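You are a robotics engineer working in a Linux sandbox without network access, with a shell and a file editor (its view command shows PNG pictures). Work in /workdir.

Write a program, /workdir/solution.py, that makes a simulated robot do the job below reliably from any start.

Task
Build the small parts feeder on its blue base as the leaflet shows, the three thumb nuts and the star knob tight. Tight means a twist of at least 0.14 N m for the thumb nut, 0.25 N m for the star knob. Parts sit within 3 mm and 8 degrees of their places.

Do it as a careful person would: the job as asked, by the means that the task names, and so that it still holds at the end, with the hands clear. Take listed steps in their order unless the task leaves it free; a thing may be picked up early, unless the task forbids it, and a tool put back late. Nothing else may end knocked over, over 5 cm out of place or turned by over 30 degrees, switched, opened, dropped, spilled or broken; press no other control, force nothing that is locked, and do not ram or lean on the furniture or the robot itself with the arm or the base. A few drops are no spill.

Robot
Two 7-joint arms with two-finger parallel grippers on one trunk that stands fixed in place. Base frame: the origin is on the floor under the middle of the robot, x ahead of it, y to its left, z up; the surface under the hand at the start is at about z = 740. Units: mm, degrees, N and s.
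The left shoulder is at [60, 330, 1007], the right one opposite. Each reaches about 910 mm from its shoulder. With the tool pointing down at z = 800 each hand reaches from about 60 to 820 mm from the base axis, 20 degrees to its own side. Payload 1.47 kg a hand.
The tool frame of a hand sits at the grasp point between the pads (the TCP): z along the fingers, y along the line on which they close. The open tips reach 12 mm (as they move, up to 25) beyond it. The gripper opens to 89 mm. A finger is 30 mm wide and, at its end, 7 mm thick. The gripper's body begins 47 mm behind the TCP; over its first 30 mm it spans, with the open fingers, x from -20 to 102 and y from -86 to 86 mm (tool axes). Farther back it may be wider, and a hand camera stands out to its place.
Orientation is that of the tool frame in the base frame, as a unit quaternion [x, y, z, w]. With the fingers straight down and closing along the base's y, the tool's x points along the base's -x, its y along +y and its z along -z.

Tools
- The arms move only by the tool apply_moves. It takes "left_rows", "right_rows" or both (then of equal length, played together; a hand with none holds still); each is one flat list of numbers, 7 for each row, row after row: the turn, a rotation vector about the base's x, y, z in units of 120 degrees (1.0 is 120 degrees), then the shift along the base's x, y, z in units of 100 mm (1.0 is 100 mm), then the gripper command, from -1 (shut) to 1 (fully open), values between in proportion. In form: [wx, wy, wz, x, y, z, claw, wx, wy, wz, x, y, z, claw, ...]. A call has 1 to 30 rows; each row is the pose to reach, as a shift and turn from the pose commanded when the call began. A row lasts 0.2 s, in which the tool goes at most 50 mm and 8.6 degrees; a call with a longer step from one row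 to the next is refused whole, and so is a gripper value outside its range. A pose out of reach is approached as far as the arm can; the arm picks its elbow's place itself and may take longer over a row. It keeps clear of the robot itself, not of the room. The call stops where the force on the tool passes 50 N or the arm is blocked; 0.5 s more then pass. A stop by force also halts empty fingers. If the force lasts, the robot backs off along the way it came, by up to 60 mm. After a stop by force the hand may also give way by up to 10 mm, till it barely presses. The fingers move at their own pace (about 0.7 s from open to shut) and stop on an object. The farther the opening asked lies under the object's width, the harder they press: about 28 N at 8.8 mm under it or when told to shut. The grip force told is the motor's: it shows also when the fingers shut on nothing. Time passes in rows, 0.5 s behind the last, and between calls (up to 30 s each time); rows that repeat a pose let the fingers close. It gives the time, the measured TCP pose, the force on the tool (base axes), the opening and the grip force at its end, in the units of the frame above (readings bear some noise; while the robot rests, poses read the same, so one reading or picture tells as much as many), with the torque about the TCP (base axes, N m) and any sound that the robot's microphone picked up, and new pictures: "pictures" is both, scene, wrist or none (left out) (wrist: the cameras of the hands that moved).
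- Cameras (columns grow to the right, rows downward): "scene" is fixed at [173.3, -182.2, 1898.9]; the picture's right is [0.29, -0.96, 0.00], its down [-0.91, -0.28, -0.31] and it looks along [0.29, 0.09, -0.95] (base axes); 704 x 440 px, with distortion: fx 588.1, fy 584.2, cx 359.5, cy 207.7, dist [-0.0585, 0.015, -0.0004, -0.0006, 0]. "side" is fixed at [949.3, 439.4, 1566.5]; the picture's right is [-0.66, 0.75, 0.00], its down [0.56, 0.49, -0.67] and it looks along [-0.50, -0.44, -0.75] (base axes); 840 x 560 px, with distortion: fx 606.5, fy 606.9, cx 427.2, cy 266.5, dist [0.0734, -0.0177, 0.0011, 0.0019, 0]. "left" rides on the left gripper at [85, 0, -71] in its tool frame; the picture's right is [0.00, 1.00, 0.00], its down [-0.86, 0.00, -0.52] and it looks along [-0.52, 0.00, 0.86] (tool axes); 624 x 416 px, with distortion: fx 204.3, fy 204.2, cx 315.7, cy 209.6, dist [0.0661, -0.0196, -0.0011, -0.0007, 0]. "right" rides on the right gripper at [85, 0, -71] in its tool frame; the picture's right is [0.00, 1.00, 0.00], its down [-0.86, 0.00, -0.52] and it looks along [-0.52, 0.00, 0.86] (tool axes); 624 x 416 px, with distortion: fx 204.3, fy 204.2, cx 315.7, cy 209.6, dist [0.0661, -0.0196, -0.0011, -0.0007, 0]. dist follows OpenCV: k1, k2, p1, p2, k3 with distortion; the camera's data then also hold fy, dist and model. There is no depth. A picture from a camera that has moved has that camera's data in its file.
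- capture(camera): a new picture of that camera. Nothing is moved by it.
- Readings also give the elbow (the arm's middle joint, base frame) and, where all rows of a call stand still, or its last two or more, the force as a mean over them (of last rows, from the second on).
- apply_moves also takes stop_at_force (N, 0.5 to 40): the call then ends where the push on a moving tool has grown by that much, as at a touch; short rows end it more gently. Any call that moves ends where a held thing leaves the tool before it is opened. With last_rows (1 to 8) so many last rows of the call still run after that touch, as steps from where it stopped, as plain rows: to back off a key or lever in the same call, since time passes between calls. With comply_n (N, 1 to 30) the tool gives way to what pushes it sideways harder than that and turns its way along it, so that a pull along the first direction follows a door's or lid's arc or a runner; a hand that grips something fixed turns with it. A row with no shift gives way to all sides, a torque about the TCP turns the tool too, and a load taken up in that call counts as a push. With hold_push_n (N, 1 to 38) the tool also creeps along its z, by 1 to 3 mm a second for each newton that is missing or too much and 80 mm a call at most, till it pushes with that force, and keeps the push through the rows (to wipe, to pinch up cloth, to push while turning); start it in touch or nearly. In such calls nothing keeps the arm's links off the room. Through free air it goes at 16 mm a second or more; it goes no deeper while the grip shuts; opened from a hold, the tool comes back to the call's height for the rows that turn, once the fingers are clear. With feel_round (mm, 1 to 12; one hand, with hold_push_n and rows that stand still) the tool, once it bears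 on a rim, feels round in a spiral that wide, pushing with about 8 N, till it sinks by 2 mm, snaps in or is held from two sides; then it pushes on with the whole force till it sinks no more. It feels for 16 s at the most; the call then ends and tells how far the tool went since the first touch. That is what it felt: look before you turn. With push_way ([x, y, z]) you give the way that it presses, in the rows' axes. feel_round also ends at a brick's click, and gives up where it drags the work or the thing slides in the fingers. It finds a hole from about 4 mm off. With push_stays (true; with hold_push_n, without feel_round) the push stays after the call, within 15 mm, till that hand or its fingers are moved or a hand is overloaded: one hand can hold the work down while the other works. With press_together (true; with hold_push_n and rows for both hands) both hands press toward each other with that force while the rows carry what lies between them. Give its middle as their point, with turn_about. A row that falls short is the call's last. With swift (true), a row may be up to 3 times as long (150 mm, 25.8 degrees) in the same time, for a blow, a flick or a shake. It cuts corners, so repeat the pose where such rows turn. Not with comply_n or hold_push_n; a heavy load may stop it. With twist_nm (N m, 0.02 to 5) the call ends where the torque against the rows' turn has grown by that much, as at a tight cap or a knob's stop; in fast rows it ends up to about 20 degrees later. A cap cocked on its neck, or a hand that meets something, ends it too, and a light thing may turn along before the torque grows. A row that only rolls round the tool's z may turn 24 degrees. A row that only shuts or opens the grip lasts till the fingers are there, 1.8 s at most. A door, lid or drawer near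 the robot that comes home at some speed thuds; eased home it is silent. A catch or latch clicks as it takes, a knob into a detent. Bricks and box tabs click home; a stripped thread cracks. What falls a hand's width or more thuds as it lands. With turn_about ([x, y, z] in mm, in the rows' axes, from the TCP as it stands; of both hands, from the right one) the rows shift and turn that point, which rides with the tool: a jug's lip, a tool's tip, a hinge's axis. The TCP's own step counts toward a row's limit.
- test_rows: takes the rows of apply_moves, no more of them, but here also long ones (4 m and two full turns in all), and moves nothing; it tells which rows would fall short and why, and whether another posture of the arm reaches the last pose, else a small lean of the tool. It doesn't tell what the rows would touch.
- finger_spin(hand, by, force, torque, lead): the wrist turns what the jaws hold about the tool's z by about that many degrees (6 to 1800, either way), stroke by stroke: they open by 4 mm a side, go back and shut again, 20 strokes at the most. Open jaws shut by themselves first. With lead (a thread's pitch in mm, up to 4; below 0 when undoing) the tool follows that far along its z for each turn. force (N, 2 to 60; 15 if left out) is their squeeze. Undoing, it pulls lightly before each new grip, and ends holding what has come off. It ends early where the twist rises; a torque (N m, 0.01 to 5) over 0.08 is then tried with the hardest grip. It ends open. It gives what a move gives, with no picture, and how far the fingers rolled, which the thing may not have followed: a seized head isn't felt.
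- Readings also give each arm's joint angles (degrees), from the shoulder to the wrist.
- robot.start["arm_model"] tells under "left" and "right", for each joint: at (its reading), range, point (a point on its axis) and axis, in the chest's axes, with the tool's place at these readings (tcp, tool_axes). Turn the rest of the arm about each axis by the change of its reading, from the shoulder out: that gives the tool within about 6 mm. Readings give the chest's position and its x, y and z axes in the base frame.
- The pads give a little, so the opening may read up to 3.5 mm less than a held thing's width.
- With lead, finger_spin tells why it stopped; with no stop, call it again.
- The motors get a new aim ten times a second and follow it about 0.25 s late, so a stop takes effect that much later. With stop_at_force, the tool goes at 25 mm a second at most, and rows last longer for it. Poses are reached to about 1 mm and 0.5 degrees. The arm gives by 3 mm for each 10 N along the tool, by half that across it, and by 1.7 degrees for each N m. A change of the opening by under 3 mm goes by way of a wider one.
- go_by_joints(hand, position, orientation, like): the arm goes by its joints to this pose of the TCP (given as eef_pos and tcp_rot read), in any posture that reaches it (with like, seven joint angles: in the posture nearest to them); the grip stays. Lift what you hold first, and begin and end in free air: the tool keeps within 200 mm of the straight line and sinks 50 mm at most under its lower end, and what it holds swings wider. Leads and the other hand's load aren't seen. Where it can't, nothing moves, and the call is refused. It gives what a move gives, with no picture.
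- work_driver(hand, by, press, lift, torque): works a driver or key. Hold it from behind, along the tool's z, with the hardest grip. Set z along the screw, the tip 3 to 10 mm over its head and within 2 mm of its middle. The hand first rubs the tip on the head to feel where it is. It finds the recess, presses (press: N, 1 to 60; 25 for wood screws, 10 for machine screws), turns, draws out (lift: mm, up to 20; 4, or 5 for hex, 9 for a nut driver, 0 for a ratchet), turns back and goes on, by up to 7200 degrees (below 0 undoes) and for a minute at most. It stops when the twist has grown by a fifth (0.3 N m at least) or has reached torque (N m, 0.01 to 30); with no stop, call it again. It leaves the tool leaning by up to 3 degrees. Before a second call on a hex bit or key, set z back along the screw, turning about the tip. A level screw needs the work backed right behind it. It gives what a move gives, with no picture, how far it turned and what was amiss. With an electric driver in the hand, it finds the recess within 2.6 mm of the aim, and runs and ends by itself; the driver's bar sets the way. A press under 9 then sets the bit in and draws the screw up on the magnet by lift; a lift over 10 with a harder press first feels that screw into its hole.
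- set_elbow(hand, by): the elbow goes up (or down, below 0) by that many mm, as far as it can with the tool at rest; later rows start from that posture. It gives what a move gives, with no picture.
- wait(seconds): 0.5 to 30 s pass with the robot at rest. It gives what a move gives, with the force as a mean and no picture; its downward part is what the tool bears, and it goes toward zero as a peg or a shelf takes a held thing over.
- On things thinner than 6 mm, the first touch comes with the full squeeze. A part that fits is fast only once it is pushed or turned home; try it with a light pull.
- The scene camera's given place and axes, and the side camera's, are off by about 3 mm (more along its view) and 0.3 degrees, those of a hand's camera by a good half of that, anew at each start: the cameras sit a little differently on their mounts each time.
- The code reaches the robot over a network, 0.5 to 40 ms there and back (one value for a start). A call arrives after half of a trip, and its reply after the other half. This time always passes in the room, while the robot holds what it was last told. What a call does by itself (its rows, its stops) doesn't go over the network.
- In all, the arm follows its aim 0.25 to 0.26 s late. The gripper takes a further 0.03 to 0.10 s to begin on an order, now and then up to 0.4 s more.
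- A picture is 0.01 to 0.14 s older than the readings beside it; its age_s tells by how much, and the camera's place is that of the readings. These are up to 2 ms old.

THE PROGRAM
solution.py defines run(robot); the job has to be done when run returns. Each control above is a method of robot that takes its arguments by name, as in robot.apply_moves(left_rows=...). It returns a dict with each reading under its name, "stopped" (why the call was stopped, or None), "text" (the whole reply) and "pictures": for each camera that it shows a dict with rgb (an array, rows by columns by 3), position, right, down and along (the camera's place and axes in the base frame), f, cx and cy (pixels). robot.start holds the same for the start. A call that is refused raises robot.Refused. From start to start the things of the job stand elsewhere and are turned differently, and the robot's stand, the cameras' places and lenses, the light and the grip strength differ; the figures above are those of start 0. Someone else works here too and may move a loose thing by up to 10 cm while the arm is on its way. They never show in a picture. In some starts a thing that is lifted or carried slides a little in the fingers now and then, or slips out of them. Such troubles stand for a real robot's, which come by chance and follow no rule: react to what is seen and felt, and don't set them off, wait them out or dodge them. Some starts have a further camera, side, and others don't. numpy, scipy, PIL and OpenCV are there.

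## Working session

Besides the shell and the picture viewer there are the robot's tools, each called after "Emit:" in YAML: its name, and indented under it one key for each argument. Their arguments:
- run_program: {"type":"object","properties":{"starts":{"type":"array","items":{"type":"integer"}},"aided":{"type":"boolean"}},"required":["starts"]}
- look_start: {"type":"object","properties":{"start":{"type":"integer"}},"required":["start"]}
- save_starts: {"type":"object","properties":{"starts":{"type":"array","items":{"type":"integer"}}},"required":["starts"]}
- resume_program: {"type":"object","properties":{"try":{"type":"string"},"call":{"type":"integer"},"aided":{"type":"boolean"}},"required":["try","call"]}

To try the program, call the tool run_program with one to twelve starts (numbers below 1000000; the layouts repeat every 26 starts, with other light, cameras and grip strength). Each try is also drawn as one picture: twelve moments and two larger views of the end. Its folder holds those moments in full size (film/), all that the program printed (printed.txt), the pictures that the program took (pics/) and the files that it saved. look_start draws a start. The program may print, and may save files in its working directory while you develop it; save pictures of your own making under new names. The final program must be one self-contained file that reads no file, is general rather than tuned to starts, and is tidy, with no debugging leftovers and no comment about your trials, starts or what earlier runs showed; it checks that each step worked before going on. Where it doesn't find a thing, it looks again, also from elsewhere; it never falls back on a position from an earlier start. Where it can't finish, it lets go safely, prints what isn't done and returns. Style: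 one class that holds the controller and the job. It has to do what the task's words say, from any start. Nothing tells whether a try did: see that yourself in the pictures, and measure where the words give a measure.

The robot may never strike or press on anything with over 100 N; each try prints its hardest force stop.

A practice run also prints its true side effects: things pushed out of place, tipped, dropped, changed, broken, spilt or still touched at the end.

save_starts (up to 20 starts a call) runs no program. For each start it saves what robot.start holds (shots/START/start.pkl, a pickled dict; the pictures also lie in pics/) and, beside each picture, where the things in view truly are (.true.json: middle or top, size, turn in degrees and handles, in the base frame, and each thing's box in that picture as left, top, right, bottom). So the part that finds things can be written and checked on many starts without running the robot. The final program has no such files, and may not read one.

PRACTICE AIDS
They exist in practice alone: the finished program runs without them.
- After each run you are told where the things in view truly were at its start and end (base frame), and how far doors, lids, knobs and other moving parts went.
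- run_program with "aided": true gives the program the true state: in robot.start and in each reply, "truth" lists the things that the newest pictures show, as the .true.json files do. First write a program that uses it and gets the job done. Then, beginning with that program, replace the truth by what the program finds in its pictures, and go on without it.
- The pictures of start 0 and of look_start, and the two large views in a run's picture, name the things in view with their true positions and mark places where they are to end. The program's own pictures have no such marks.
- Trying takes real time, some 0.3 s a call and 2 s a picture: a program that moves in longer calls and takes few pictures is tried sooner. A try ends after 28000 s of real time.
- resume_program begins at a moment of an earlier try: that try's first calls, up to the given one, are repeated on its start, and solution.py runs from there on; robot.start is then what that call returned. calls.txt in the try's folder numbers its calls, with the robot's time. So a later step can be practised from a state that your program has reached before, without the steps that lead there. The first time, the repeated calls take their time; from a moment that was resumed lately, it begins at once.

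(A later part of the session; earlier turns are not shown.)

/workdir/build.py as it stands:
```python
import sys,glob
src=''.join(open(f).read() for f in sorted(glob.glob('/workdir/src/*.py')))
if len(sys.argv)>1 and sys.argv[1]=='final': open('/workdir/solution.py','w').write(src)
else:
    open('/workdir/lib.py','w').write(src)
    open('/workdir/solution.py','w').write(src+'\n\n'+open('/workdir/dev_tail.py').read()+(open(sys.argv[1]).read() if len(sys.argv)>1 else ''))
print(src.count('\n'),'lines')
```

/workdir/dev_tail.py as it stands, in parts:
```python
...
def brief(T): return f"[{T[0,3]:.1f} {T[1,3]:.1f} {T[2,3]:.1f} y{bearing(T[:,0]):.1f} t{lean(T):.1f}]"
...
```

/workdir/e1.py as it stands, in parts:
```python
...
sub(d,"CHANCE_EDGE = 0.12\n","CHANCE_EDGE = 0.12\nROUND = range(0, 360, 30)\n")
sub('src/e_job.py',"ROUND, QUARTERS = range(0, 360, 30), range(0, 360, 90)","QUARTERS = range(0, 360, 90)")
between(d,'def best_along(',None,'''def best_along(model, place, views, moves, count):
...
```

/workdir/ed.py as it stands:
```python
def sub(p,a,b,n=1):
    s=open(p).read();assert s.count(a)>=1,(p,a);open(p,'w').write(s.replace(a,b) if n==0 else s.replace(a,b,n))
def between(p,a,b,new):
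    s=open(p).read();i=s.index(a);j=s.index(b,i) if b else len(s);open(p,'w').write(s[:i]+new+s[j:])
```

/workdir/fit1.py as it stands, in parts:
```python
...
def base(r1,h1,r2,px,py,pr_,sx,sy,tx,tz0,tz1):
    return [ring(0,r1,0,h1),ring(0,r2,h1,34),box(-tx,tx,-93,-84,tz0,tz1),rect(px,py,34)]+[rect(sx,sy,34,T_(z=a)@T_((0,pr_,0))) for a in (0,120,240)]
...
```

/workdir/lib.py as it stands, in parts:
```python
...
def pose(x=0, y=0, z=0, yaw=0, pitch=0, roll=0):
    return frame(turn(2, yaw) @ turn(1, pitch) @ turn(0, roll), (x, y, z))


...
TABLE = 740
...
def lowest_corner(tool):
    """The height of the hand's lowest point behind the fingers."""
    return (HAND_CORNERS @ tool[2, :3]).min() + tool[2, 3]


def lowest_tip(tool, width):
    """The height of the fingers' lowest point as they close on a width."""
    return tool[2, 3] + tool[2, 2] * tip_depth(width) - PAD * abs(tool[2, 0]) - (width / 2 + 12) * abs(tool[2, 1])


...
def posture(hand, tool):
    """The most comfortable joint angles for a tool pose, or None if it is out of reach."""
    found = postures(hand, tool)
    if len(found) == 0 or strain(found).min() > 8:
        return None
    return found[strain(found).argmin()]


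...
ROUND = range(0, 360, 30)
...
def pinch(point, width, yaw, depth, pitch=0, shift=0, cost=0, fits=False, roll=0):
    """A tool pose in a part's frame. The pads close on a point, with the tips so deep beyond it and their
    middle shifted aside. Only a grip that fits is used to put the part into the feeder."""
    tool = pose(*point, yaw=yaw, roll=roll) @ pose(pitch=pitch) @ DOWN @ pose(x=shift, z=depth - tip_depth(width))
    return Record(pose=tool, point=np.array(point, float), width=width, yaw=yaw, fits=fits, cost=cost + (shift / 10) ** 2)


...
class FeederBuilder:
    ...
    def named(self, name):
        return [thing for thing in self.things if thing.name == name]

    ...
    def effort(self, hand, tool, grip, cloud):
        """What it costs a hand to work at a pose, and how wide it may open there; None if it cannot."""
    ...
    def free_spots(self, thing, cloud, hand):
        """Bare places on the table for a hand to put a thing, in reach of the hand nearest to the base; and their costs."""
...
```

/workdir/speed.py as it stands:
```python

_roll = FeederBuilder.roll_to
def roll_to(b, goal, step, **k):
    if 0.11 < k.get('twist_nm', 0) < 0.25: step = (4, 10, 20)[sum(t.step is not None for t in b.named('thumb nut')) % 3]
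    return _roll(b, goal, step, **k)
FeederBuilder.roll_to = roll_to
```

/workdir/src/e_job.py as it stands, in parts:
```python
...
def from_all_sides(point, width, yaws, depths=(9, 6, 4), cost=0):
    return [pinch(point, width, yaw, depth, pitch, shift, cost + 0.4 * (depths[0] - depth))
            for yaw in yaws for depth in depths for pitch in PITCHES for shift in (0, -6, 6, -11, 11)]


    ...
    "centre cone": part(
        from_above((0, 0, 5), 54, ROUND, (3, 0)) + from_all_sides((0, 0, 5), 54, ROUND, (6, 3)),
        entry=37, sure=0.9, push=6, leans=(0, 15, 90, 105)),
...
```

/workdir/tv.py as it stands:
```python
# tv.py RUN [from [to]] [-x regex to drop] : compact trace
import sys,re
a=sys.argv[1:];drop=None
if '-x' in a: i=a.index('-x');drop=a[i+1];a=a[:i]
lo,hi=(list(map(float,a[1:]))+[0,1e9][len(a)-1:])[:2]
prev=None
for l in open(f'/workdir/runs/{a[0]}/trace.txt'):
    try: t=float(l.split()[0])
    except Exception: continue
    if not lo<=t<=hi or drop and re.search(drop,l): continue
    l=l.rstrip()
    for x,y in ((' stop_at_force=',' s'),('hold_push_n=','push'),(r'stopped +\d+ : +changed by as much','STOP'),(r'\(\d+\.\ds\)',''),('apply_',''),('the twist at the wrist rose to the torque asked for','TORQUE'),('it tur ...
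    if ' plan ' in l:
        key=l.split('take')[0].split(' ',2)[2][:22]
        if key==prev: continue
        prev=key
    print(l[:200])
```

```bash
cd /workdir && export OMP_NUM_THREADS=1 OPENBLAS_NUM_THREADS=1 && cat > /tmp/hook1.py <<'EOF'
t=b.named('centre cone')[0]
print(brief(t.pose), brief(b.base.pose), b.area)
cloud=b.cloud(t)
import collections
why=collections.Counter()
ok=[]
for pt in (4.6,7,9):
  for dep in (6,4,2,1,0):
    for yaw in ROUND:
      for pitch in range(-60,61,5):
        for sh in (0,-6,6,-11,11):
            g=pinch((0,0,pt),54,yaw,dep,pitch,sh)
            tool=t.pose@g.pose
            if lowest_corner(tool)<=TABLE+6 or lowest_tip(tool,54)<=TABLE+.45: continue
            if posture('left',tool) is None: continue
            e=b.effort('left',tool,g,cloud)
            why[(pt,dep,e is not None)]+=1
            if e: ok.append((round(e.cost,1),pt,dep,yaw,pitch,sh,round(lowest_tip(tool,54)-TABLE,1)))
print(why)
for o in sorted(ok)[:30]: print(o)
print(b.free_spots(t,cloud,'left'))
raise SystemExit
EOF
STEP=10 HOOK=/tmp/hook1.py timeout 280 python3 mock.py 45
```

```text
[875.0 100.0 740.0 y0.0 t0.0] [667.8 -97.0 739.6 y-102.2 t0.1] [[ 410.68 -661.62]
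 [1090.68  508.38]]
Counter({(9, 0, True): 30, (9, 1, True): 23, (7, 0, True): 21, (9, 2, True): 21, (7, 1, True): 13, (4.6, 0, True): 12, (7, 2, True): 11, (9, 4, True): 11, (7, 4, True): 9, (9, 6, True): 9, (4.6, 1, True): 4, (7, 4, False): 1, (7, 2, False): 1, (7, 1, False): 1, (7, 0, False): 1, (9, 6, False): 1, (9, 4, False): 1, (9, 2, False): 1, (9, 1, False): 1, (9, 0, False): 1})
(np.float64(1.4), 9, 0, 150, 40, 11, np.float64(5.8))
(np.float64(1.4), 9, 0, 330, -40, -11, np.float64(5.8))
(np.float64(1.5), 7, 0, 150, 40, 11, np.float64(3.8))
(np.float64(1.5), 7, 0, 330, -40, -11, np.float64(3.8))
(np.float64(1.5), 9, 0, 0, -40, -11, np.float64(5.8))
(np.float64(1.5), 9, 0, 0, -40, -6, np.float64(2.6))
(np.float64(1.5), 9, 0, 150, 40, 6, np.float64(2.6))
(np.float64(1.5), 9, 0, 150, 45, 11, np.float64(5.5))
(np.float64(1.5), 9, 0, 180, 40, 6, np.float64(2.6))
(np.float64(1.5), 9, 0, 180, 40, 11, np.float64(5.8))
(np.float64(1.5), 9, 0, 180, 45, 11, np.float64(5.5))
(np.float64(1.5), 9, 0, 330, -40, -6, np.float64(2.6))
(np.float64(1.5), 9, 1, 0, -40, -11, np.float64(5.0))
(np.float64(1.5), 9, 1, 150, 40, 11, np.float64(5.0))
(np.float64(1.5), 9, 1, 150, 45, 11, np.float64(4.8))
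(np.float64(1.5), 9, 1, 180, 40, 11, np.float64(5.0))
(np.float64(1.5), 9, 1, 180, 45, 11, np.float64(4.8))
(np.float64(1.5), 9, 1, 330, -40, -11, np.float64(5.0))
(np.float64(1.6), 7, 0, 0, -40, -11, np.float64(3.8))
(np.float64(1.6), 7, 0, 150, 45, 11, np.float64(3.5))
(np.float64(1.6), 7, 0, 180, 40, 11, np.float64(3.8))
(np.float64(1.6), 7, 0, 180, 45, 11, np.float64(3.5))
(np.float64(1.6), 7, 1, 150, 40, 11, np.float64(3.0))
(np.float64(1.6), 7, 1, 180, 45, 11, np.float64(2.8))
(np.float64(1.6), 7, 1, 330, -40, -11, np.float64(3.0))
(np.float64(1.6), 9, 0, 180, 50, 11, np.float64(5.2))
(np.float64(1.6), 9, 1, 180, 50, 11, np.float64(4.5))
(np.float64(1.6), 9, 2, 0, -40, -11, np.float64(4.3))
(np.float64(1.6), 9, 2, 150, 40, 11, np.float64(4.3))
(np.float64(1.6), 9, 2, 150, 45, 11, np.float64(4.1))
[(array([609.98,  67.68, 740.  ]), np.float64(5.261284373362033)), (array([459.98, 227.68, 740.  ]), np.float64(6.007200468348788)), (array([509.98, 187.68, 740.  ]), np.float64(8.160644019789617)), (array([ 459.98, -382.32,  740.  ]), np.float64(9.04181736311927)), (array([569.98,  17.68, 740.  ]), np.float64(9.518914477777992)), (array([ 519.98, -352.32,  740.  ]), np.float64(10.927995870905825)), (array([569.98, 117.68, 740.  ]), np.float64(11.487239007150157))]
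```

```bash
cd /workdir && export OMP_NUM_THREADS=1 OPENBLAS_NUM_THREADS=1 && python3 - <<'EOF'
from ed import *
sub('src/e_job.py','from_all_sides((0, 0, 5), 54, ROUND, (6, 3))','from_all_sides((0, 0, 6.5), 54, ROUND, (7, 3))')
EOF
python3 build.py speed.py && timeout 500 python3 mock.py 45; grep -E "plan|FAILED|set_down" /tmp/mock/45.txt | cut -c1-220 | awk 'NR%2==1' | head -50
```

```text
1968 lines
45 t 837 calls 607 cpu 88 rests 3 failed 0 open 0
    0.0 #0 plan magnet coil FIT left c9.4 w26.6 take[799.9 51.2 817.3 y3.6 t155.1] o41 leave[659.7 -95.4 841.4 y-12.3 t155.0] o41 goal[667.8 -97.1 763.6 y77.8 t0.1] (0.1s)
   34.9 #0 plan spring pack FIT right c2.9 w22 take[629.7 37.2 819.4 y62.5 t179.7] o36 leave[719.0 -115.7 842.9 y77.8 t179.9] o36 goal[720.5 -108.5 763.6 y-102.2 t0.1] (0.1s)
   76.2 #0 plan spring pack FIT left c4.3 w22 take[668.5 106.9 820.0 y-97.0 t179.6] o36 leave[652.4 -45.4 842.9 y17.8 t179.9] o36 goal[651.3 -45.6 763.7 y17.8 t0.1] (0.1s)
  119.7 #0 plan spring pack FIT right c3.9 w22 take[481.6 174.2 820.6 y118.1 t179.9] o36 leave[626.1 -132.3 842.8 y-42.2 t179.9] o36 goal[631.5 -137.0 763.6 y137.8 t0.1] (0.1s)
  172.7 #0 plan drive plate FIT left c6.5 w41.5 take[513.7 304.2 777.3 y130.3 t168.0] o56 leave[666.8 -94.2 870.3 y107.7 t168.1] o56 goal[667.8 -97.2 833.6 y17.8 t0.1] (0.5s)
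  214.1 #0 plan thumb nut FIT right c3.5 w19 take[576.4 -242.0 779.9 y4.3 t180.0] o33 leave[719.0 -115.7 871.9 y-12.2 t179.9] o33 goal[719.0 -115.7 840.6 y-12.2 t0.1] (0.3s)
  285.1 #0 plan thumb nut FIT right c3.3 w19 take[489.5 -69.6 779.8 y-95.9 t180.0] o33 leave[658.1 -43.6 872.0 y-102.2 t179.9] o33 goal[658.2 -43.5 840.7 y-12.2 t0.1] (0.4s)
  350.5 #0 plan thumb nut FIT right c2.6 w19 take[491.2 -146.4 780.3 y57.8 t180.0] o33 leave[626.1 -132.3 871.9 y77.8 t179.9] o33 goal[626.1 -132.3 840.6 y-72.2 t0.1] (0.4s)
  410.7 #0 plan drive cover FIT left c6.2 w3.5 take[686.9 270.9 836.4 y142.0 t179.8] o18 leave[588.9 -80.1 866.5 y77.8 t179.9] o18 goal[667.8 -97.1 763.6 y-72.2 t0.1] (0.3s)
  446.0 #0 plan feeder bowl FIT right c6.5 w4 take[517.2 -491.6 779.6 y-77.0 t168.4] o18 leave[725.6 -152.5 906.3 y47.7 t167.9] o18 goal[667.8 -97.2 867.6 y-102.2 t0.1] (0.6s)
  482.8 #0 plan centre cone REST left c14.2 w54 take[870.0 102.9 767.8 y-30.0 t135.0] o68 leave[612.9 72.7 768.5 y-120.0 t135.0] o68 goal[610.0 67.7 740.7 y-90.0 t0.0] (1.6s)
  514.4 #0 set_down True (0.9s)
  526.1 #0 plan centre cone FIT right c3.8 w54 take[610.0 67.7 764.2 y90.0 t180.0] o68 leave[667.7 -97.2 895.8 y77.8 t179.9] o68 goal[667.8 -97.2 871.6 y-102.2 t0.1] (1.0s)
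  564.0 #0 plan clamp washer FIT right c5.0 w27.8 take[491.1 -256.6 778.1 y131.2 t179.9] o42 leave[667.7 -97.2 915.7 y107.8 t179.9] o42 goal[667.7 -97.2 889.6 y-12.2 t0.1] (0.4s)
  600.4 #0 plan star knob REST left c7.2 w37.8 take[623.3 170.2 779.4 y-137.8 t180.0] o52 leave[608.4 66.1 779.8 y180.0 t180.0] o52 goal[608.4 66.1 740.5 y0.0 t0.0] (0.5s)
  622.3 #0 plan star knob FIT right c2.9 w37.8 take[608.4 66.1 779.3 y120.0 t180.0] o52 leave[667.7 -97.3 932.0 y77.8 t179.9] o52 goal[667.7 -97.2 892.6 y-42.2 t0.1] (0.4s)
  694.2 #0 plan light gate FIT right c7.0 w18 take[645.0 -266.7 792.7 y140.0 t168.0] o32 leave[572.8 -137.1 935.6 y22.7 t168.0] o32 goal[580.1 -134.0 891.6 y22.8 t0.1] (0.2s)
  731.8 #0 plan air jet FIT right c7.1 w18 take[814.8 -238.0 785.9 y-6.8 t168.0] o32 leave[602.7 -26.9 937.6 y132.8 t168.0] o32 goal[603.3 -27.5 891.7 y-47.2 t0.1] (0.1s)
  769.3 #0 plan track wiper REST right c5.7 w18 take[773.4 -267.0 786.6 y-19.6 t165.0] o32 leave[663.1 -473.4 780.2 y180.0 t165.0] o32 goal[658.8 -473.4 740.5 y-180.0 t0.0] (0.6s)
  799.6 #0 set_down True (0.4s)
  805.3 #0 plan track wiper FIT right c5.9 w18 take[659.7 -473.4 785.9 y0.0 t168.0] o32 leave[688.1 -3.6 937.6 y77.8 t167.9] o32 goal[687.9 -4.4 891.8 y-102.2 t0.1] (0.1s)
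```

Emit:
run_program:
  starts: [0,14,17,19,22,24,16,23]
  aided: true

```text
start 0: the program ran to its end; ended at 1495 s after 795 calls; force stops 0; side effects: bf nut0 on the floor; picture: runs/015_start0/film.png
truly, at the start (base frame, mm): feeder base middle [532.0, -67.0, 757.0], turned 3.0 degrees; magnet coil middle [597.0, 72.0, 773.0], turned -1.0 degrees; spring pack middle [380.0, 32.0, 784.0], turned 106.0 degrees; spring pack middle [432.0, -220.0, 792.0], turned -89.0 degrees; spring pack middle [404.0, -172.0, 751.0], turned -75.0 degrees; drive plate middle [336.0, 268.0, 777.0], turned 107.0 degrees; drive cover middle [657.0, 319.0, 784.0], turned -97.0 degrees; small feeder bowl middle [432.0, -464.0, 762.0], turned 115.0 degrees; centre cone middle [439.0, 120.0, 749.0], turned 75.0 degrees; clamp washer middle [292.0, -255.0, 758.0], turned -90.0 degrees; track wiper middle [573.0, -195.0, 757.0], turned -26.0 degrees; air jet middle [417.0, -28.0, 757.0], turned 86.0 degrees; light gate middle [574.0, -305.0, 749.0], turned 3.0 degrees; thumb nut middle [228.0, -50.0, 748.0], turned 12.0 degrees; thumb nut middle [349.0, 125.0, 747.0], turned 64.0 degrees; thumb nut middle [397.0, -129.0, 750.0], turned 92.0 degrees
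truly, at the end (base frame, mm): feeder base middle [532.0, -67.0, 757.0], turned 3.0 degrees; magnet coil middle [532.0, -64.0, 797.0], turned 3.0 degrees; spring pack middle [529.0, -10.0, 808.0], turned 3.0 degrees; spring pack middle [487.0, -93.0, 808.0], turned 122.0 degrees; spring pack middle [580.0, -89.0, 808.0], turned -117.0 degrees; drive plate middle [532.0, -64.0, 871.0], turned 123.0 degrees; drive cover middle [657.0, 319.0, 784.0], turned -97.0 degrees; small feeder bowl middle [432.0, -464.0, 762.0], turned 115.0 degrees; centre cone middle [439.0, 120.0, 749.0], turned 75.0 degrees; clamp washer middle [292.0, -255.0, 758.0], turned -90.0 degrees; track wiper middle [573.0, -195.0, 757.0], turned -26.0 degrees; air jet middle [417.0, -28.0, 757.0], turned 86.0 degrees; light gate middle [574.0, -305.0, 749.0], turned 3.0 degrees; thumb nut middle [536.0, -10.0, 848.0], turned -7.0 degrees; thumb nut middle [483.0, -88.0, 848.0], turned 20.0 degrees; star knob middle [529.0, 123.0, 755.0], turned 16.0 degrees
Stopped: the thumb nut would not go in. Not done: thumb nut, drive cover, feeder bowl, centre cone, clamp washer, star knob, light gate, air jet, track wiper.
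t 1494.9 cpu 1286 MB 362

start 14: the program ran to its end; ended at 1603 s after 1068 calls; force stops 0; side effects: none; picture: runs/015_start14/film.png
truly, at the start (base frame, mm): feeder base middle [457.0, -30.0, 757.0], turned -90.0 degrees; magnet coil middle [596.0, -15.0, 773.0], turned 26.0 degrees; spring pack middle [422.0, 184.0, 784.0], turned -32.0 degrees; spring pack middle [321.0, -145.0, 761.0], turned 106.0 degrees; spring pack middle [451.0, -124.0, 776.0], turned -3.0 degrees; drive plate middle [314.0, 451.0, 777.0], turned 179.0 degrees; drive cover middle [587.0, 315.0, 784.0], turned 51.0 degrees; small feeder bowl middle [543.0, -387.0, 762.0], turned 151.0 degrees; centre cone middle [593.0, 117.0, 749.0], turned 142.0 degrees; clamp washer middle [292.0, -205.0, 758.0], turned -90.0 degrees; track wiper middle [324.0, -318.0, 757.0], turned -53.0 degrees; air jet middle [218.0, -78.0, 749.0], turned -86.0 degrees; light gate middle [594.0, -129.0, 753.0], turned -173.0 degrees; thumb nut middle [312.0, -15.0, 755.0], turned 51.0 degrees; thumb nut middle [328.0, 109.0, 755.0], turned -83.0 degrees; thumb nut middle [227.0, -12.0, 747.0], turned 135.0 degrees
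truly, at the end (base frame, mm): feeder base middle [457.0, -30.0, 757.0], turned -90.0 degrees; magnet coil middle [460.0, -29.0, 797.0], turned 90.0 degrees; spring pack middle [514.0, -30.0, 808.0], turned -90.0 degrees; spring pack middle [434.0, 17.0, 808.0], turned 29.0 degrees; drive plate middle [460.0, -30.0, 871.0], turned 149.0 degrees; drive cover middle [460.0, -29.0, 808.0], turned 5.0 degrees; small feeder bowl middle [455.0, -34.0, 890.0], turned -92.0 degrees; centre cone middle [460.0, -30.0, 881.0], turned 147.0 degrees; clamp washer middle [461.0, -30.0, 891.0], turned -85.0 degrees; track wiper middle [463.0, 56.0, 909.0], turned 89.0 degrees; air jet middle [391.0, 21.0, 909.0], turned 143.0 degrees; light gate middle [391.0, -76.0, 909.0], turned -147.0 degrees; thumb nut middle [427.0, -73.0, 848.0], turned 114.0 degrees; star knob middle [460.0, -30.0, 908.0], turned 91.0 degrees
t 1602.7 cpu 322 MB 374

start 17: the program ran to its end; ended at 1293 s after 586 calls; force stops 0; side effects: none; picture: runs/015_start17/film.png
truly, at the start (base frame, mm): feeder base middle [465.0, -91.0, 757.0], turned -92.0 degrees; magnet coil middle [562.0, 86.0, 773.0], turned -29.0 degrees; spring pack middle [217.0, 7.0, 751.0], turned 19.0 degrees; spring pack middle [226.0, -223.0, 784.0], turned -60.0 degrees; spring pack middle [271.0, 178.0, 784.0], turned -128.0 degrees; drive plate middle [305.0, 331.0, 777.0], turned 110.0 degrees; drive cover middle [569.0, 283.0, 784.0], turned 161.0 degrees; small feeder bowl middle [571.0, -448.0, 762.0], turned 1.0 degrees; centre cone middle [454.0, 77.0, 749.0], turned -78.0 degrees; clamp washer middle [292.0, -255.0, 758.0], turned -90.0 degrees; track wiper middle [356.0, -192.0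, 760.0], turned -96.0 degrees; air jet middle [419.0, -254.0, 765.0], turned 52.0 degrees; light gate middle [520.0, -299.0, 753.0], turned 171.0 degrees; thumb nut middle [303.0, -303.0, 750.0], turned -179.0 degrees; thumb nut middle [291.0, -134.0, 755.0], turned 85.0 degrees; thumb nut middle [225.0, 115.0, 747.0], turned 155.0 degrees
truly, at the end (base frame, mm): feeder base middle [465.0, -91.0, 757.0], turned -92.0 degrees; magnet coil middle [469.0, -92.0, 797.0], turned -92.0 degrees; spring pack middle [439.0, -137.0, 808.0], turned 148.0 degrees; spring pack middle [522.0, -94.0, 808.0], turned -93.0 degrees; spring pack middle [443.0, -43.0, 808.0], turned 27.0 degrees; drive plate middle [468.0, -92.0, 871.0], turned 28.0 degrees; drive cover middle [569.0, 283.0, 784.0], turned 161.0 degrees; small feeder bowl middle [571.0, -448.0, 762.0], turned 1.0 degrees; centre cone middle [454.0, 77.0, 749.0], turned -78.0 degrees; clamp washer middle [292.0, -255.0, 758.0], turned -90.0 degrees; track wiper middle [356.0, -192.0, 760.0], turned -96.0 degrees; air jet middle [419.0, -254.0, 765.0], turned 52.0 degrees; light gate middle [520.0, -299.0, 753.0], turned 171.0 degrees; thumb nut middle [303.0, -303.0, 750.0], turned -179.0 degrees; thumb nut middle [522.0, -100.0, 848.0], turned -5.0 degrees; thumb nut middle [449.0, -41.0, 848.0], turned 89.0 degrees
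Stopped: the thumb nut would not go in. Not done: thumb nut, drive cover, feeder bowl, centre cone, clamp washer, star knob, light gate, air jet, track wiper.
t 1293.3 cpu 1678 MB 361

start 19: the program ran to its end; ended at 445 s after 291 calls; force stops 0; side effects: none; picture: runs/015_start19/film.png
truly, at the start (base frame, mm): feeder base middle [665.0, -97.0, 757.0], turned -102.0 degrees; magnet coil middle [806.0, 50.0, 773.0], turned 94.0 degrees; spring pack middle [478.0, 180.0, 784.0], turned -61.0 degrees; spring pack middle [669.0, 108.0, 784.0], turned -96.0 degrees; spring pack middle [633.0, 43.0, 784.0], turned -118.0 degrees; drive plate middle [516.0, 301.0, 777.0], turned -79.0 degrees; drive cover middle [737.0, 334.0, 784.0], turned 67.0 degrees; small feeder bowl middle [597.0, -469.0, 762.0], turned 134.0 degrees; centre cone middle [875.0, 100.0, 749.0], turned 11.0 degrees; clamp washer middle [492.0, -255.0, 758.0], turned -90.0 degrees; track wiper middle [785.0, -269.0, 765.0], turned 160.0 degrees; air jet middle [805.0, -235.0, 757.0], turned -6.0 degrees; light gate middle [629.0, -252.0, 765.0], turned -39.0 degrees; thumb nut middle [492.0, -147.0, 755.0], turned 54.0 degrees; thumb nut middle [491.0, -70.0, 755.0], turned 0.0 degrees; thumb nut middle [577.0, -241.0, 755.0], turned 154.0 degrees
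truly, at the end (base frame, mm): feeder base middle [665.0, -97.0, 757.0], turned -102.0 degrees; magnet coil middle [807.0, 48.0, 773.0], turned 94.0 degrees; spring pack middle [478.0, 180.0, 784.0], turned -61.0 degrees; spring pack middle [669.0, 108.0, 784.0], turned -96.0 degrees; spring pack middle [633.0, 43.0, 784.0], turned -118.0 degrees; drive plate middle [516.0, 301.0, 777.0], turned -79.0 degrees; drive cover middle [737.0, 334.0, 784.0], turned 67.0 degrees; small feeder bowl middle [597.0, -469.0, 762.0], turned 134.0 degrees; centre cone middle [875.0, 100.0, 749.0], turned 11.0 degrees; clamp washer middle [492.0, -255.0, 758.0], turned -90.0 degrees; track wiper middle [785.0, -269.0, 765.0], turned 160.0 degrees; air jet middle [805.0, -235.0, 757.0], turned -6.0 degrees; light gate middle [629.0, -252.0, 765.0], turned -39.0 degrees; thumb nut middle [492.0, -147.0, 755.0], turned 54.0 degrees; thumb nut middle [491.0, -70.0, 755.0], turned 0.0 degrees; thumb nut middle [577.0, -241.0, 755.0], turned 154.0 degrees
Stopped: the magnet coil would not go in. Not done: magnet coil, spring pack, spring pack, spring pack, drive plate, thumb nut, thumb nut, thumb nut, drive cover, feeder bowl, centre cone, clamp washer, star knob, light gate, air jet, track wiper.
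t 445.2 cpu 179 MB 354

start 22: the program ran to its end; ended at 971 s after 523 calls; force stops 0; side effects: none; picture: runs/015_start22/film.png
truly, at the start (base frame, mm): feeder base middle [557.0, -80.0, 757.0], turned -90.0 degrees; magnet coil middle [653.0, 94.0, 773.0], turned 78.0 degrees; spring pack middle [698.0, 21.0, 784.0], turned 118.0 degrees; spring pack middle [494.0, 86.0, 751.0], turned 103.0 degrees; spring pack middle [728.0, 150.0, 784.0], turned 42.0 degrees; drive plate middle [448.0, 355.0, 777.0], turned 36.0 degrees; drive cover middle [709.0, 304.0, 784.0], turned 47.0 degrees; small feeder bowl middle [564.0, -503.0, 762.0], turned -52.0 degrees; centre cone middle [519.0, 57.0, 749.0], turned -85.0 degrees; clamp washer middle [392.0, -255.0, 758.0], turned -90.0 degrees; track wiper middle [357.0, -166.0, 765.0], turned 113.0 degrees; air jet middle [681.0, -56.0, 757.0], turned -83.0 degrees; light gate middle [527.0, -210.0, 757.0], turned 71.0 degrees; thumb nut middle [464.0, -13.0, 748.0], turned -2.0 degrees; thumb nut middle [389.0, -435.0, 747.0], turned 9.0 degrees; thumb nut middle [476.0, -245.0, 755.0], turned 74.0 degrees
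truly, at the end (base frame, mm): feeder base middle [557.0, -80.0, 757.0], turned -90.0 degrees; magnet coil middle [560.0, -80.0, 797.0], turned 90.0 degrees; spring pack middle [614.0, -80.0, 808.0], turned -91.0 degrees; spring pack middle [532.0, -127.0, 808.0], turned 150.0 degrees; spring pack middle [534.0, -33.0, 808.0], turned 29.0 degrees; drive plate middle [560.0, -79.0, 871.0], turned 29.0 degrees; drive cover middle [709.0, 304.0, 784.0], turned 47.0 degrees; small feeder bowl middle [564.0, -503.0, 762.0], turned -52.0 degrees; centre cone middle [519.0, 57.0, 749.0], turned -85.0 degrees; clamp washer middle [392.0, -255.0, 758.0], turned -90.0 degrees; track wiper middle [357.0, -166.0, 765.0], turned 113.0 degrees; air jet middle [681.0, -56.0, 757.0], turned -83.0 degrees; light gate middle [527.0, -210.0, 757.0], turned 71.0 degrees; thumb nut middle [464.0, -13.0, 748.0], turned -2.0 degrees; thumb nut middle [539.0, -30.0, 848.0], turned -27.0 degrees; thumb nut middle [614.0, -87.0, 848.0], turned 79.0 degrees
Stopped: the thumb nut does not run down tight on its thread. Not done: thumb nut, thumb nut, drive cover, feeder bowl, centre cone, clamp washer, star knob, light gate, air jet, track wiper.
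t 970.5 cpu 179 MB 371

start 24: the program ran to its end; ended at 1438 s after 961 calls; force stops 0; side effects: none; picture: runs/015_start24/film.png
truly, at the start (base frame, mm): feeder base middle [408.0, -65.0, 757.0], turned 3.0 degrees; magnet coil middle [585.0, -160.0, 773.0], turned 171.0 degrees; spring pack middle [260.0, -102.0, 792.0], turned 129.0 degrees; spring pack middle [380.0, -184.0, 751.0], turned 107.0 degrees; spring pack middle [257.0, -185.0, 792.0], turned 10.0 degrees; drive plate middle [324.0, 237.0, 777.0], turned -7.0 degrees; drive cover middle [643.0, 286.0, 784.0], turned 69.0 degrees; small feeder bowl middle [552.0, -472.0, 762.0], turned 158.0 degrees; centre cone middle [447.0, 109.0, 749.0], turned -87.0 degrees; clamp washer middle [292.0, -255.0, 758.0], turned -90.0 degrees; track wiper middle [499.0, -188.0, 757.0], turned -175.0 degrees; air jet middle [497.0, -252.0, 765.0], turned -68.0 degrees; light gate middle [596.0, -230.0, 757.0], turned -16.0 degrees; thumb nut middle [567.0, -86.0, 747.0], turned 37.0 degrees; thumb nut middle [309.0, -354.0, 747.0], turned -4.0 degrees; thumb nut middle [323.0, -305.0, 750.0], turned 1.0 degrees
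truly, at the end (base frame, mm): feeder base middle [408.0, -65.0, 757.0], turned 3.0 degrees; magnet coil middle [409.0, -62.0, 797.0], turned -177.0 degrees; spring pack middle [406.0, -8.0, 809.0], turned 3.0 degrees; drive plate middle [410.0, -63.0, 872.0], turned 3.0 degrees; drive cover middle [408.0, -61.0, 808.0], turned 11.0 degrees; small feeder bowl middle [414.0, -68.0, 890.0], turned 3.0 degrees; centre cone middle [411.0, -63.0, 881.0], turned -118.0 degrees; clamp washer middle [410.0, -62.0, 892.0], turned -74.0 degrees; track wiper middle [325.0, -68.0, 910.0], turned -177.0 degrees; air jet middle [365.0, -137.0, 909.0], turned -122.0 degrees; light gate middle [462.0, -128.0, 909.0], turned -52.0 degrees; thumb nut middle [413.0, -8.0, 849.0], turned 2.0 degrees; thumb nut middle [360.0, -86.0, 849.0], turned 6.0 degrees; thumb nut middle [454.0, -93.0, 848.0], turned -100.0 degrees; star knob middle [410.0, -63.0, 908.0], turned 67.0 degrees
t 1438.1 cpu 305 MB 364

start 16: the program ran to its end; ended at 1616 s after 1011 calls; force stops 0; side effects: none; picture: runs/015_start16/film.png
truly, at the start (base frame, mm): feeder base middle [507.0, -130.0, 757.0], turned -90.0 degrees; magnet coil middle [644.0, -241.0, 773.0], turned -180.0 degrees; spring pack middle [314.0, -131.0, 792.0], turned 4.0 degrees; spring pack middle [657.0, -7.0, 784.0], turned -102.0 degrees; spring pack middle [312.0, -244.0, 792.0], turned -7.0 degrees; drive plate middle [381.0, 212.0, 777.0], turned 129.0 degrees; drive cover middle [616.0, 310.0, 784.0], turned -105.0 degrees; small feeder bowl middle [515.0, -541.0, 762.0], turned -163.0 degrees; centre cone middle [531.0, 28.0, 749.0], turned -71.0 degrees; clamp washer middle [342.0, -305.0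, 758.0], turned -90.0 degrees; track wiper middle [688.0, -325.0, 757.0], turned 96.0 degrees; air jet middle [423.0, -253.0, 757.0], turned 132.0 degrees; light gate middle [594.0, -305.0, 765.0], turned 95.0 degrees; thumb nut middle [286.0, -61.0, 750.0], turned -91.0 degrees; thumb nut middle [451.0, -387.0, 747.0], turned -127.0 degrees; thumb nut middle [274.0, 42.0, 748.0], turned -179.0 degrees
truly, at the end (base frame, mm): feeder base middle [507.0, -130.0, 757.0], turned -90.0 degrees; magnet coil middle [510.0, -130.0, 797.0], turned -90.0 degrees; spring pack middle [484.0, -83.0, 808.0], turned 29.0 degrees; spring pack middle [564.0, -130.0, 808.0], turned -90.0 degrees; spring pack middle [483.0, -176.0, 808.0], turned 149.0 degrees; drive plate middle [511.0, -130.0, 871.0], turned 150.0 degrees; drive cover middle [510.0, -130.0, 808.0], turned -174.0 degrees; small feeder bowl middle [506.0, -134.0, 890.0], turned -90.0 degrees; centre cone middle [512.0, -130.0, 881.0], turned -73.0 degrees; clamp washer middle [511.0, -129.0, 891.0], turned -68.0 degrees; track wiper middle [510.0, -44.0, 909.0], turned 91.0 degrees; air jet middle [439.0, -80.0, 909.0], turned 145.0 degrees; light gate middle [444.0, -178.0, 909.0], turned -145.0 degrees; thumb nut middle [489.0, -80.0, 848.0], turned -116.0 degrees; thumb nut middle [564.0, -137.0, 848.0], turned -93.0 degrees; thumb nut middle [477.0, -173.0, 848.0], turned -54.0 degrees
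t 1616.2 cpu 323 MB 366

start 23: the program ran to its end; ended at 1721 s after 1124 calls; force stops 0; side effects: none; picture: runs/015_start23/film.png
truly, at the start (base frame, mm): feeder base middle [556.0, 20.0, 757.0], turned -90.0 degrees; magnet coil middle [482.0, 185.0, 773.0], turned 88.0 degrees; spring pack middle [329.0, 8.0, 784.0], turned -81.0 degrees; spring pack middle [428.0, 167.0, 792.0], turned 16.0 degrees; spring pack middle [708.0, -46.0, 784.0], turned 14.0 degrees; drive plate middle [492.0, 334.0, 777.0], turned 71.0 degrees; drive cover middle [700.0, 360.0, 784.0], turned 11.0 degrees; small feeder bowl middle [519.0, -371.0, 762.0], turned 1.0 degrees; centre cone middle [596.0, 190.0, 749.0], turned 63.0 degrees; clamp washer middle [392.0, -155.0, 758.0], turned -90.0 degrees; track wiper middle [471.0, -207.0, 749.0], turned 84.0 degrees; air jet middle [533.0, -88.0, 749.0], turned 135.0 degrees; light gate middle [340.0, -227.0, 753.0], turned -97.0 degrees; thumb nut middle [429.0, 81.0, 755.0], turned -159.0 degrees; thumb nut middle [453.0, -96.0, 747.0], turned 65.0 degrees; thumb nut middle [622.0, -78.0, 748.0], turned 118.0 degrees
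truly, at the end (base frame, mm): feeder base middle [557.0, 20.0, 757.0], turned -90.0 degrees; magnet coil middle [560.0, 20.0, 797.0], turned 90.0 degrees; spring pack middle [533.0, -26.0, 808.0], turned 149.0 degrees; spring pack middle [534.0, 67.0, 808.0], turned 30.0 degrees; spring pack middle [614.0, 19.0, 808.0], turned -91.0 degrees; drive plate middle [560.0, 20.0, 871.0], turned 29.0 degrees; drive cover middle [560.0, 21.0, 808.0], turned -42.0 degrees; small feeder bowl middle [556.0, 17.0, 890.0], turned -90.0 degrees; centre cone middle [561.0, 21.0, 881.0], turned 64.0 degrees; clamp washer middle [561.0, 21.0, 891.0], turned -39.0 degrees; track wiper middle [562.0, 106.0, 909.0], turned 90.0 degrees; air jet middle [490.0, 70.0, 909.0], turned 145.0 degrees; light gate middle [493.0, -27.0, 909.0], turned -145.0 degrees; thumb nut middle [614.0, 13.0, 848.0], turned -170.0 degrees; thumb nut middle [539.0, 70.0, 848.0], turned 39.0 degrees; thumb nut middle [527.0, -23.0, 848.0], turned -166.0 degrees
t 1721.0 cpu 344 MB 372
```

```bash
cd /workdir; python3 tv.py 015_start19 | cut -c1-230 | head -70
```

```text
21 #17 spot feeder base q0.92[663.3 -91.9 740.0 y-102.1 t0.0]; q0.24[640.2 -721.2 740.0 y-73.1 t0.0]; q0.23[717.6 -718.4 740.0 y70.1 t0.0]; q0.03[597.7 -490.4 740.0 y-159.7 t0.0] 
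21 #17 spot leaflet q1.26[869.6 -166.1 740.5 y1.3 t0.2]; q0.23[455.0 -36.4 740.2 y-0.0 t0.1] 
67 #44 calibrate 8 views base[667.8 -97.4 740.0 y-102.2 t0.1] scene[-0.48 0.34 -1.56 -0.13 -0.2 0.02] right[-1.11 1.67 2.1 -0.16 0.07 0.07] left[0.89 0.66 -0.85 0.26 0.15 0.15] side[-0.16 -0.24 -0.01 
94 #72 spot leaflet q1.57[874.6 -170.6 740.5 y1.3 t0.1] 
94 #72 spot cover q1.38[736.8 333.4 740.3 y-5.3 t0.2]; q0.50[993.9 -126.7 740.0 y0.2 t0.0] 
94 #72 spot bowl q1.18[595.8 -475.0 740.2 y133.6 t0.1] 
94 #72 spot plate q1.59[515.9 301.0 740.2 y41.5 t0.2]; q0.48[595.5 -467.4 740.0 y7.3 t0.0] 
94 #72 spot holders q1.02[491.2 -255.2 740.2 y-0.1 t0.2] 
94 #72 spot coil q1.33[805.6 49.8 740.0 y93.5 t0.1]; q-0.91[819.1 -250.7 750.5 y-98.2 t43.4] 
94 #72 spot spring q0.81[633.3 43.2 740.1 y-117.4 t0.2]; q0.58[669.1 108.1 740.1 y-96.5 t0.2]; q0.51[477.9 180.8 740.0 y-61.8 t0.0]; q-0.50[477.3 -55.7 824.4 y151.1 t152.1]; q-0.78[582.5 -203.8 781.1 
94 #72 spot light gate q1.45[638.1 -260.5 748.0 y139.6 t0.2]; q-0.55[490.5 -70.4 748.0 y35.8 t0.0] 
94 #72 spot track wiper q1.24[776.2 -266.7 748.0 y-20.1 t0.1]; q-0.75[907.6 -259.6 769.2 y-133.0 t18.3] 
94 #72 spot air jet q1.39[812.9 -236.4 740.0 y172.4 t0.1] 
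94 #72 spot nut q1.85[490.4 -70.2 748.0 y36.7 t0.0]; q1.61[492.0 -146.5 748.0 y89.7 t0.0]; q1.56[577.1 -241.4 748.0 y-94.3 t0.0]; q0.43[570.8 -86.8 749.5 y-7.4 t90.0] 
94 #72 spot cone q1.52[874.3 99.7 740.1 y-178.9 t0.2]; q0.39[881.5 -338.9 772.5 y-153.1 t90.0]; q0.33[880.2 28.7 775.1 y-62.5 t90.0]; q0.14[488.9 259.0 763.2 y-118.5 t145.0]; q0.07[479.1 324.5 750.1 y
94 #72 spot star knob q0.88[624.1 169.3 740.0 y103.2 t0.1]; q0.48[515.8 -490.7 774.8 y-139.1 t113.0]; q0.26[813.4 41.3 765.8 y-17.8 t100.6]; q0.10[808.1 48.6 770.1 y15.0 t0.0]; q0.07[624.9 -510.0 748.
94 #72 spot clamp washer q0.80[491.0 -255.2 756.0 y-0.4 t0.0] 
94 #72 plan coil FIT left c9.4 w26.6 take[797.3 49.2 817.8 y3.5 t155.0] o41 leave[659.6 -95.6 841.7 y-12.2 t154.9] o41 goal[667.8 -97.4 764.0 y77.8 t0.1] 
133 #79 inspect coil left 2v q1.84[805.7 49.9 740.0 y93.9 t0.0] truth d[-0.3 -0.1 -0.1] y94.0 t0 
144 #90 pick coil False o40.8 g0.1 F[-0.1 -0.2 -0.1] 
156 #97 inspect coil left 2v q1.65[806.2 49.5 740.1 y-86.9 t0.2] truth d[0.3 -0.6 -0.1] y94.0 t0 
176 #109 pick coil False o40.4 g0.0 F[-1.1 -0.6 -0.2] 
176 #109 plan coil FIT left c14.4 w26.6 take[798.1 48.8 817.9 y-177.0 t155.1] o41 leave[659.6 -95.6 841.7 y167.8 t154.9] o41 goal[667.8 -97.4 764.0 y-102.2 t0.1] 
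185 #115 inspect coil left 2v q1.52[806.0 49.1 740.1 y93.0 t0.1] truth d[0 0 -0.1] y94.0 t0 
198 #126 pick coil False o40.8 g0.1 F[0.2 0.1 0.2] 
209 #133 inspect coil left 2v q1.63[806.6 48.5 740.1 y-86.4 t0.2] truth d[0.7 -0.6 -0.1] y94.0 t0 
229 #145 pick coil False o40.8 g0.0 F[-0.6 0.4 0.7] 
229 #145 plan coil FIT left c19.4 w26.6 take[798.5 47.8 817.9 y-176.5 t155.1] o41 leave[659.6 -95.6 841.7 y167.8 t154.9] o41 goal[667.8 -97.4 764.0 y-102.2 t0.1] 
237 #151 inspect coil left 2v q1.51[806.5 48.4 740.0 y93.3 t0.1] truth d[0.5 0.3 -0.1] y94.0 t0 
250 #161 pick coil False o40.8 g0.1 F[-0.1 -0.7 0.1] 
260 #168 inspect coil left 2v q1.66[806.7 48.5 740.1 y-86.6 t0.2] truth d[0.8 -0.5 -0.1] y94.0 t0 
280 #181 pick coil False o40.7 g0.0 F[0.7 0.2 -0.2] 
280 #181 plan coil FIT left c24.4 w26.6 take[798.6 47.9 817.9 y-176.6 t155.1] o41 leave[659.6 -95.6 841.7 y167.8 t154.9] o41 goal[667.8 -97.4 764.0 y-102.2 t0.1] 
288 #187 inspect coil left 2v q1.52[806.7 48.4 740.0 y93.2 t0.1] truth d[0.7 0.4 -0.1] y94.0 t0 
301 #197 pick coil False o40.7 g0.2 F[0.2 0.4 0.7] 
309 #203 inspect coil left 2v q1.51[806.3 48.6 740.1 y93.2 t0.1] truth d[0.3 -0.5 -0.1] y94.0 t0 
323 #214 pick coil False o40.9 g0.0 F[-0.2 -0.9 -0.8] 
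323 #214 plan coil FIT left c29.4 w26.6 take[798.0 48.0 817.8 y3.1 t155.0] o41 leave[659.6 -95.6 841.7 y-12.2 t154.9] o41 goal[667.8 -97.4 764.0 y77.8 t0.1] 
334 #221 inspect coil left 2v q1.67[806.6 48.9 740.1 y93.1 t0.2] truth d[0.7 -0.2 -0.1] y94.0 t0 
349 #233 pick coil False o40.7 g0.2 F[0.5 -0.3 -0.8] 
359 #240 inspect coil left 2v q1.63[806.8 48.8 740.1 y93.1 t0.1] truth d[0.9 -0.3 -0.1] y94.0 t0 
381 #254 pick coil False o40.7 g0.0 F[-0.3 -0.3 0.7] 
381 #254 plan coil FIT left c34.4 w26.6 take[798.7 48.2 817.8 y3.1 t155.1] o41 leave[659.6 -95.6 841.7 y-12.2 t154.9] o41 goal[667.8 -97.4 764.0 y77.8 t0.1] 
392 #260 inspect coil left 2v q1.55[806.9 48.7 740.0 y92.7 t0.1] truth d[0.9 -0.4 -0.1] y94.0 t0 
405 #270 pick coil False o40.5 g0.1 F[-0.2 -0.1 0.1] 
415 #277 inspect coil left 2v q1.67[807.0 48.3 740.1 y93.3 t0.1] truth d[0 0.2 -0.1] y94.0 t0 
435 #289 pick coil False o40.8 g0.0 F[0.1 0.7 -1.1] 
445 #291 END
```

```bash
cd /workdir && cat z1.py; python3 z1.py 015_start19 79 91 coil | cut -c1-250
```

```text
import sys
from lg import *
L=load(sys.argv[1]);a,b=map(int,sys.argv[2:4]);names=sys.argv[4:] or ['plate']
for i in range(a,b):
    e=L[i];r=e['r'];k=e['k']
    if e['n']=='capture': print(i,'capture');continue
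    h=k.get('hand') or ('left' if 'left_rows' in k else 'right')
    rows=np.reshape(k[h+'_rows'],(-1,7)) if e['n']=='apply_moves' else None
    tr=[(x['centre'],x['yaw'],x['tilt']) for x in r.get('truth') or [] if any(x['name'].endswith(n) for n in names)]
    print(i,e['n'][:5],r['t'],'' if rows is None else f"{len(rows)}r {(rows[-1]*[120,120,120,100,100,100,1]).round(2)}",{a:v for a,v in k.items() if a in('twist_nm','stop_at_force','hold_push_n')},r[h+'_eef_pos'],'o',r[h+'_opening'],'g',r[h+'_grip_force'],'F',r[h+'_wrist_force'],'j',r[h+'_joint angles'][6],str(r['stopped'] or '')[:60],tr)
79 go_by 135.5  {} [789.8, 48.0, 876.1] o 88.8 g 0.1 F [-0.6, -0.5, 0.2] j 36.2  [([806.0, 50.0, 773.0], 94.0, 0)]
80 apply 136.2 1r [-0. -0.  0.  0.  0.  0.  1.] {} [790.2, 48.0, 875.8] o 88.8 g 0.0 F [-0.5, 0.1, 0.5] j 36.1  [([806.0, 50.0, 773.0], 94.0, 0)]
81 capture
82 apply 137.3 2r [  0.     0.     0.     0.     0.   -32.    -0.09] {} [788.7, 48.7, 844.6] o 40.7 g 0.0 F [-0.6, 0.7, -0.4] j 37.3  [([806.0, 50.0, 773.0], 94.0, 0)]
83 apply 138.4 3r [  0.     0.     0.     0.     0.   -10.    -0.09] {'stop_at_force': 8} [789.8, 49.3, 834.8] o 40.7 g 0.1 F [0.2, 0.2, 0.5] j 37.5  [([806.0, 50.0, 773.0], 94.0, 0)]
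84 apply 139.7 4r [ -0.    -0.     0.     7.6    0.53 -16.31  -0.09] {'stop_at_force': 8} [797.3, 49.3, 818.7] o 40.7 g 0.0 F [0.3, 0.2, 0.4] j 37.0  [([806.0, 50.0, 773.0], 94.0, 0)]
85 apply 140.4 1r [ 0.    0.    0.    0.05  0.01 -0.64 -0.09] {} [797.2, 49.4, 817.2] o 40.7 g 0.1 F [-0.5, 0.4, 0.2] j 37.0  [([806.0, 50.0, 773.0], 94.0, 0)]
86 apply 141.3 1r [ 0. -0.  0.  0.  0.  0. -1.] {} [797.2, 49.4, 817.3] o 37.7 g 21.8 F [-0.6, -0.3, 0.4] j 37.0  [([806.0, 50.0, 773.0], 94.0, 0)]
87 apply 142.6 1r [ 0.   -0.    0.    0.    0.    0.   -0.09] {} [797.2, 49.4, 817.3] o 40.8 g 0.1 F [0.3, 0.4, 0.3] j 37.0  [([806.0, 50.0, 773.0], 94.0, 0)]
88 apply 143.7 3r [ 0.   -0.    0.   -7.65 -0.51 16.29 -0.09] {} [789.5, 49.8, 832.7] o 40.8 g 0.0 F [1.2, 0.5, -0.2] j 37.4  [([806.0, 50.0, 773.0], 94.0, 0)]
89 apply 144.8 2r [ 0.   -0.    0.    0.    0.   54.   -0.09] {} [789.2, 49.5, 886.8] o 40.8 g 0.1 F [-0.1, -0.2, -0.1] j 35.7  [([806.0, 50.0, 773.0], 94.0, 0)]
90 go_by 148.4  {} [764.9, 2.6, 905.1] o 40.8 g 0.1 F [-0.4, -0.3, 0.4] j 94.8  [([806.0, 50.0, 773.0], 94.0, 0)]
```

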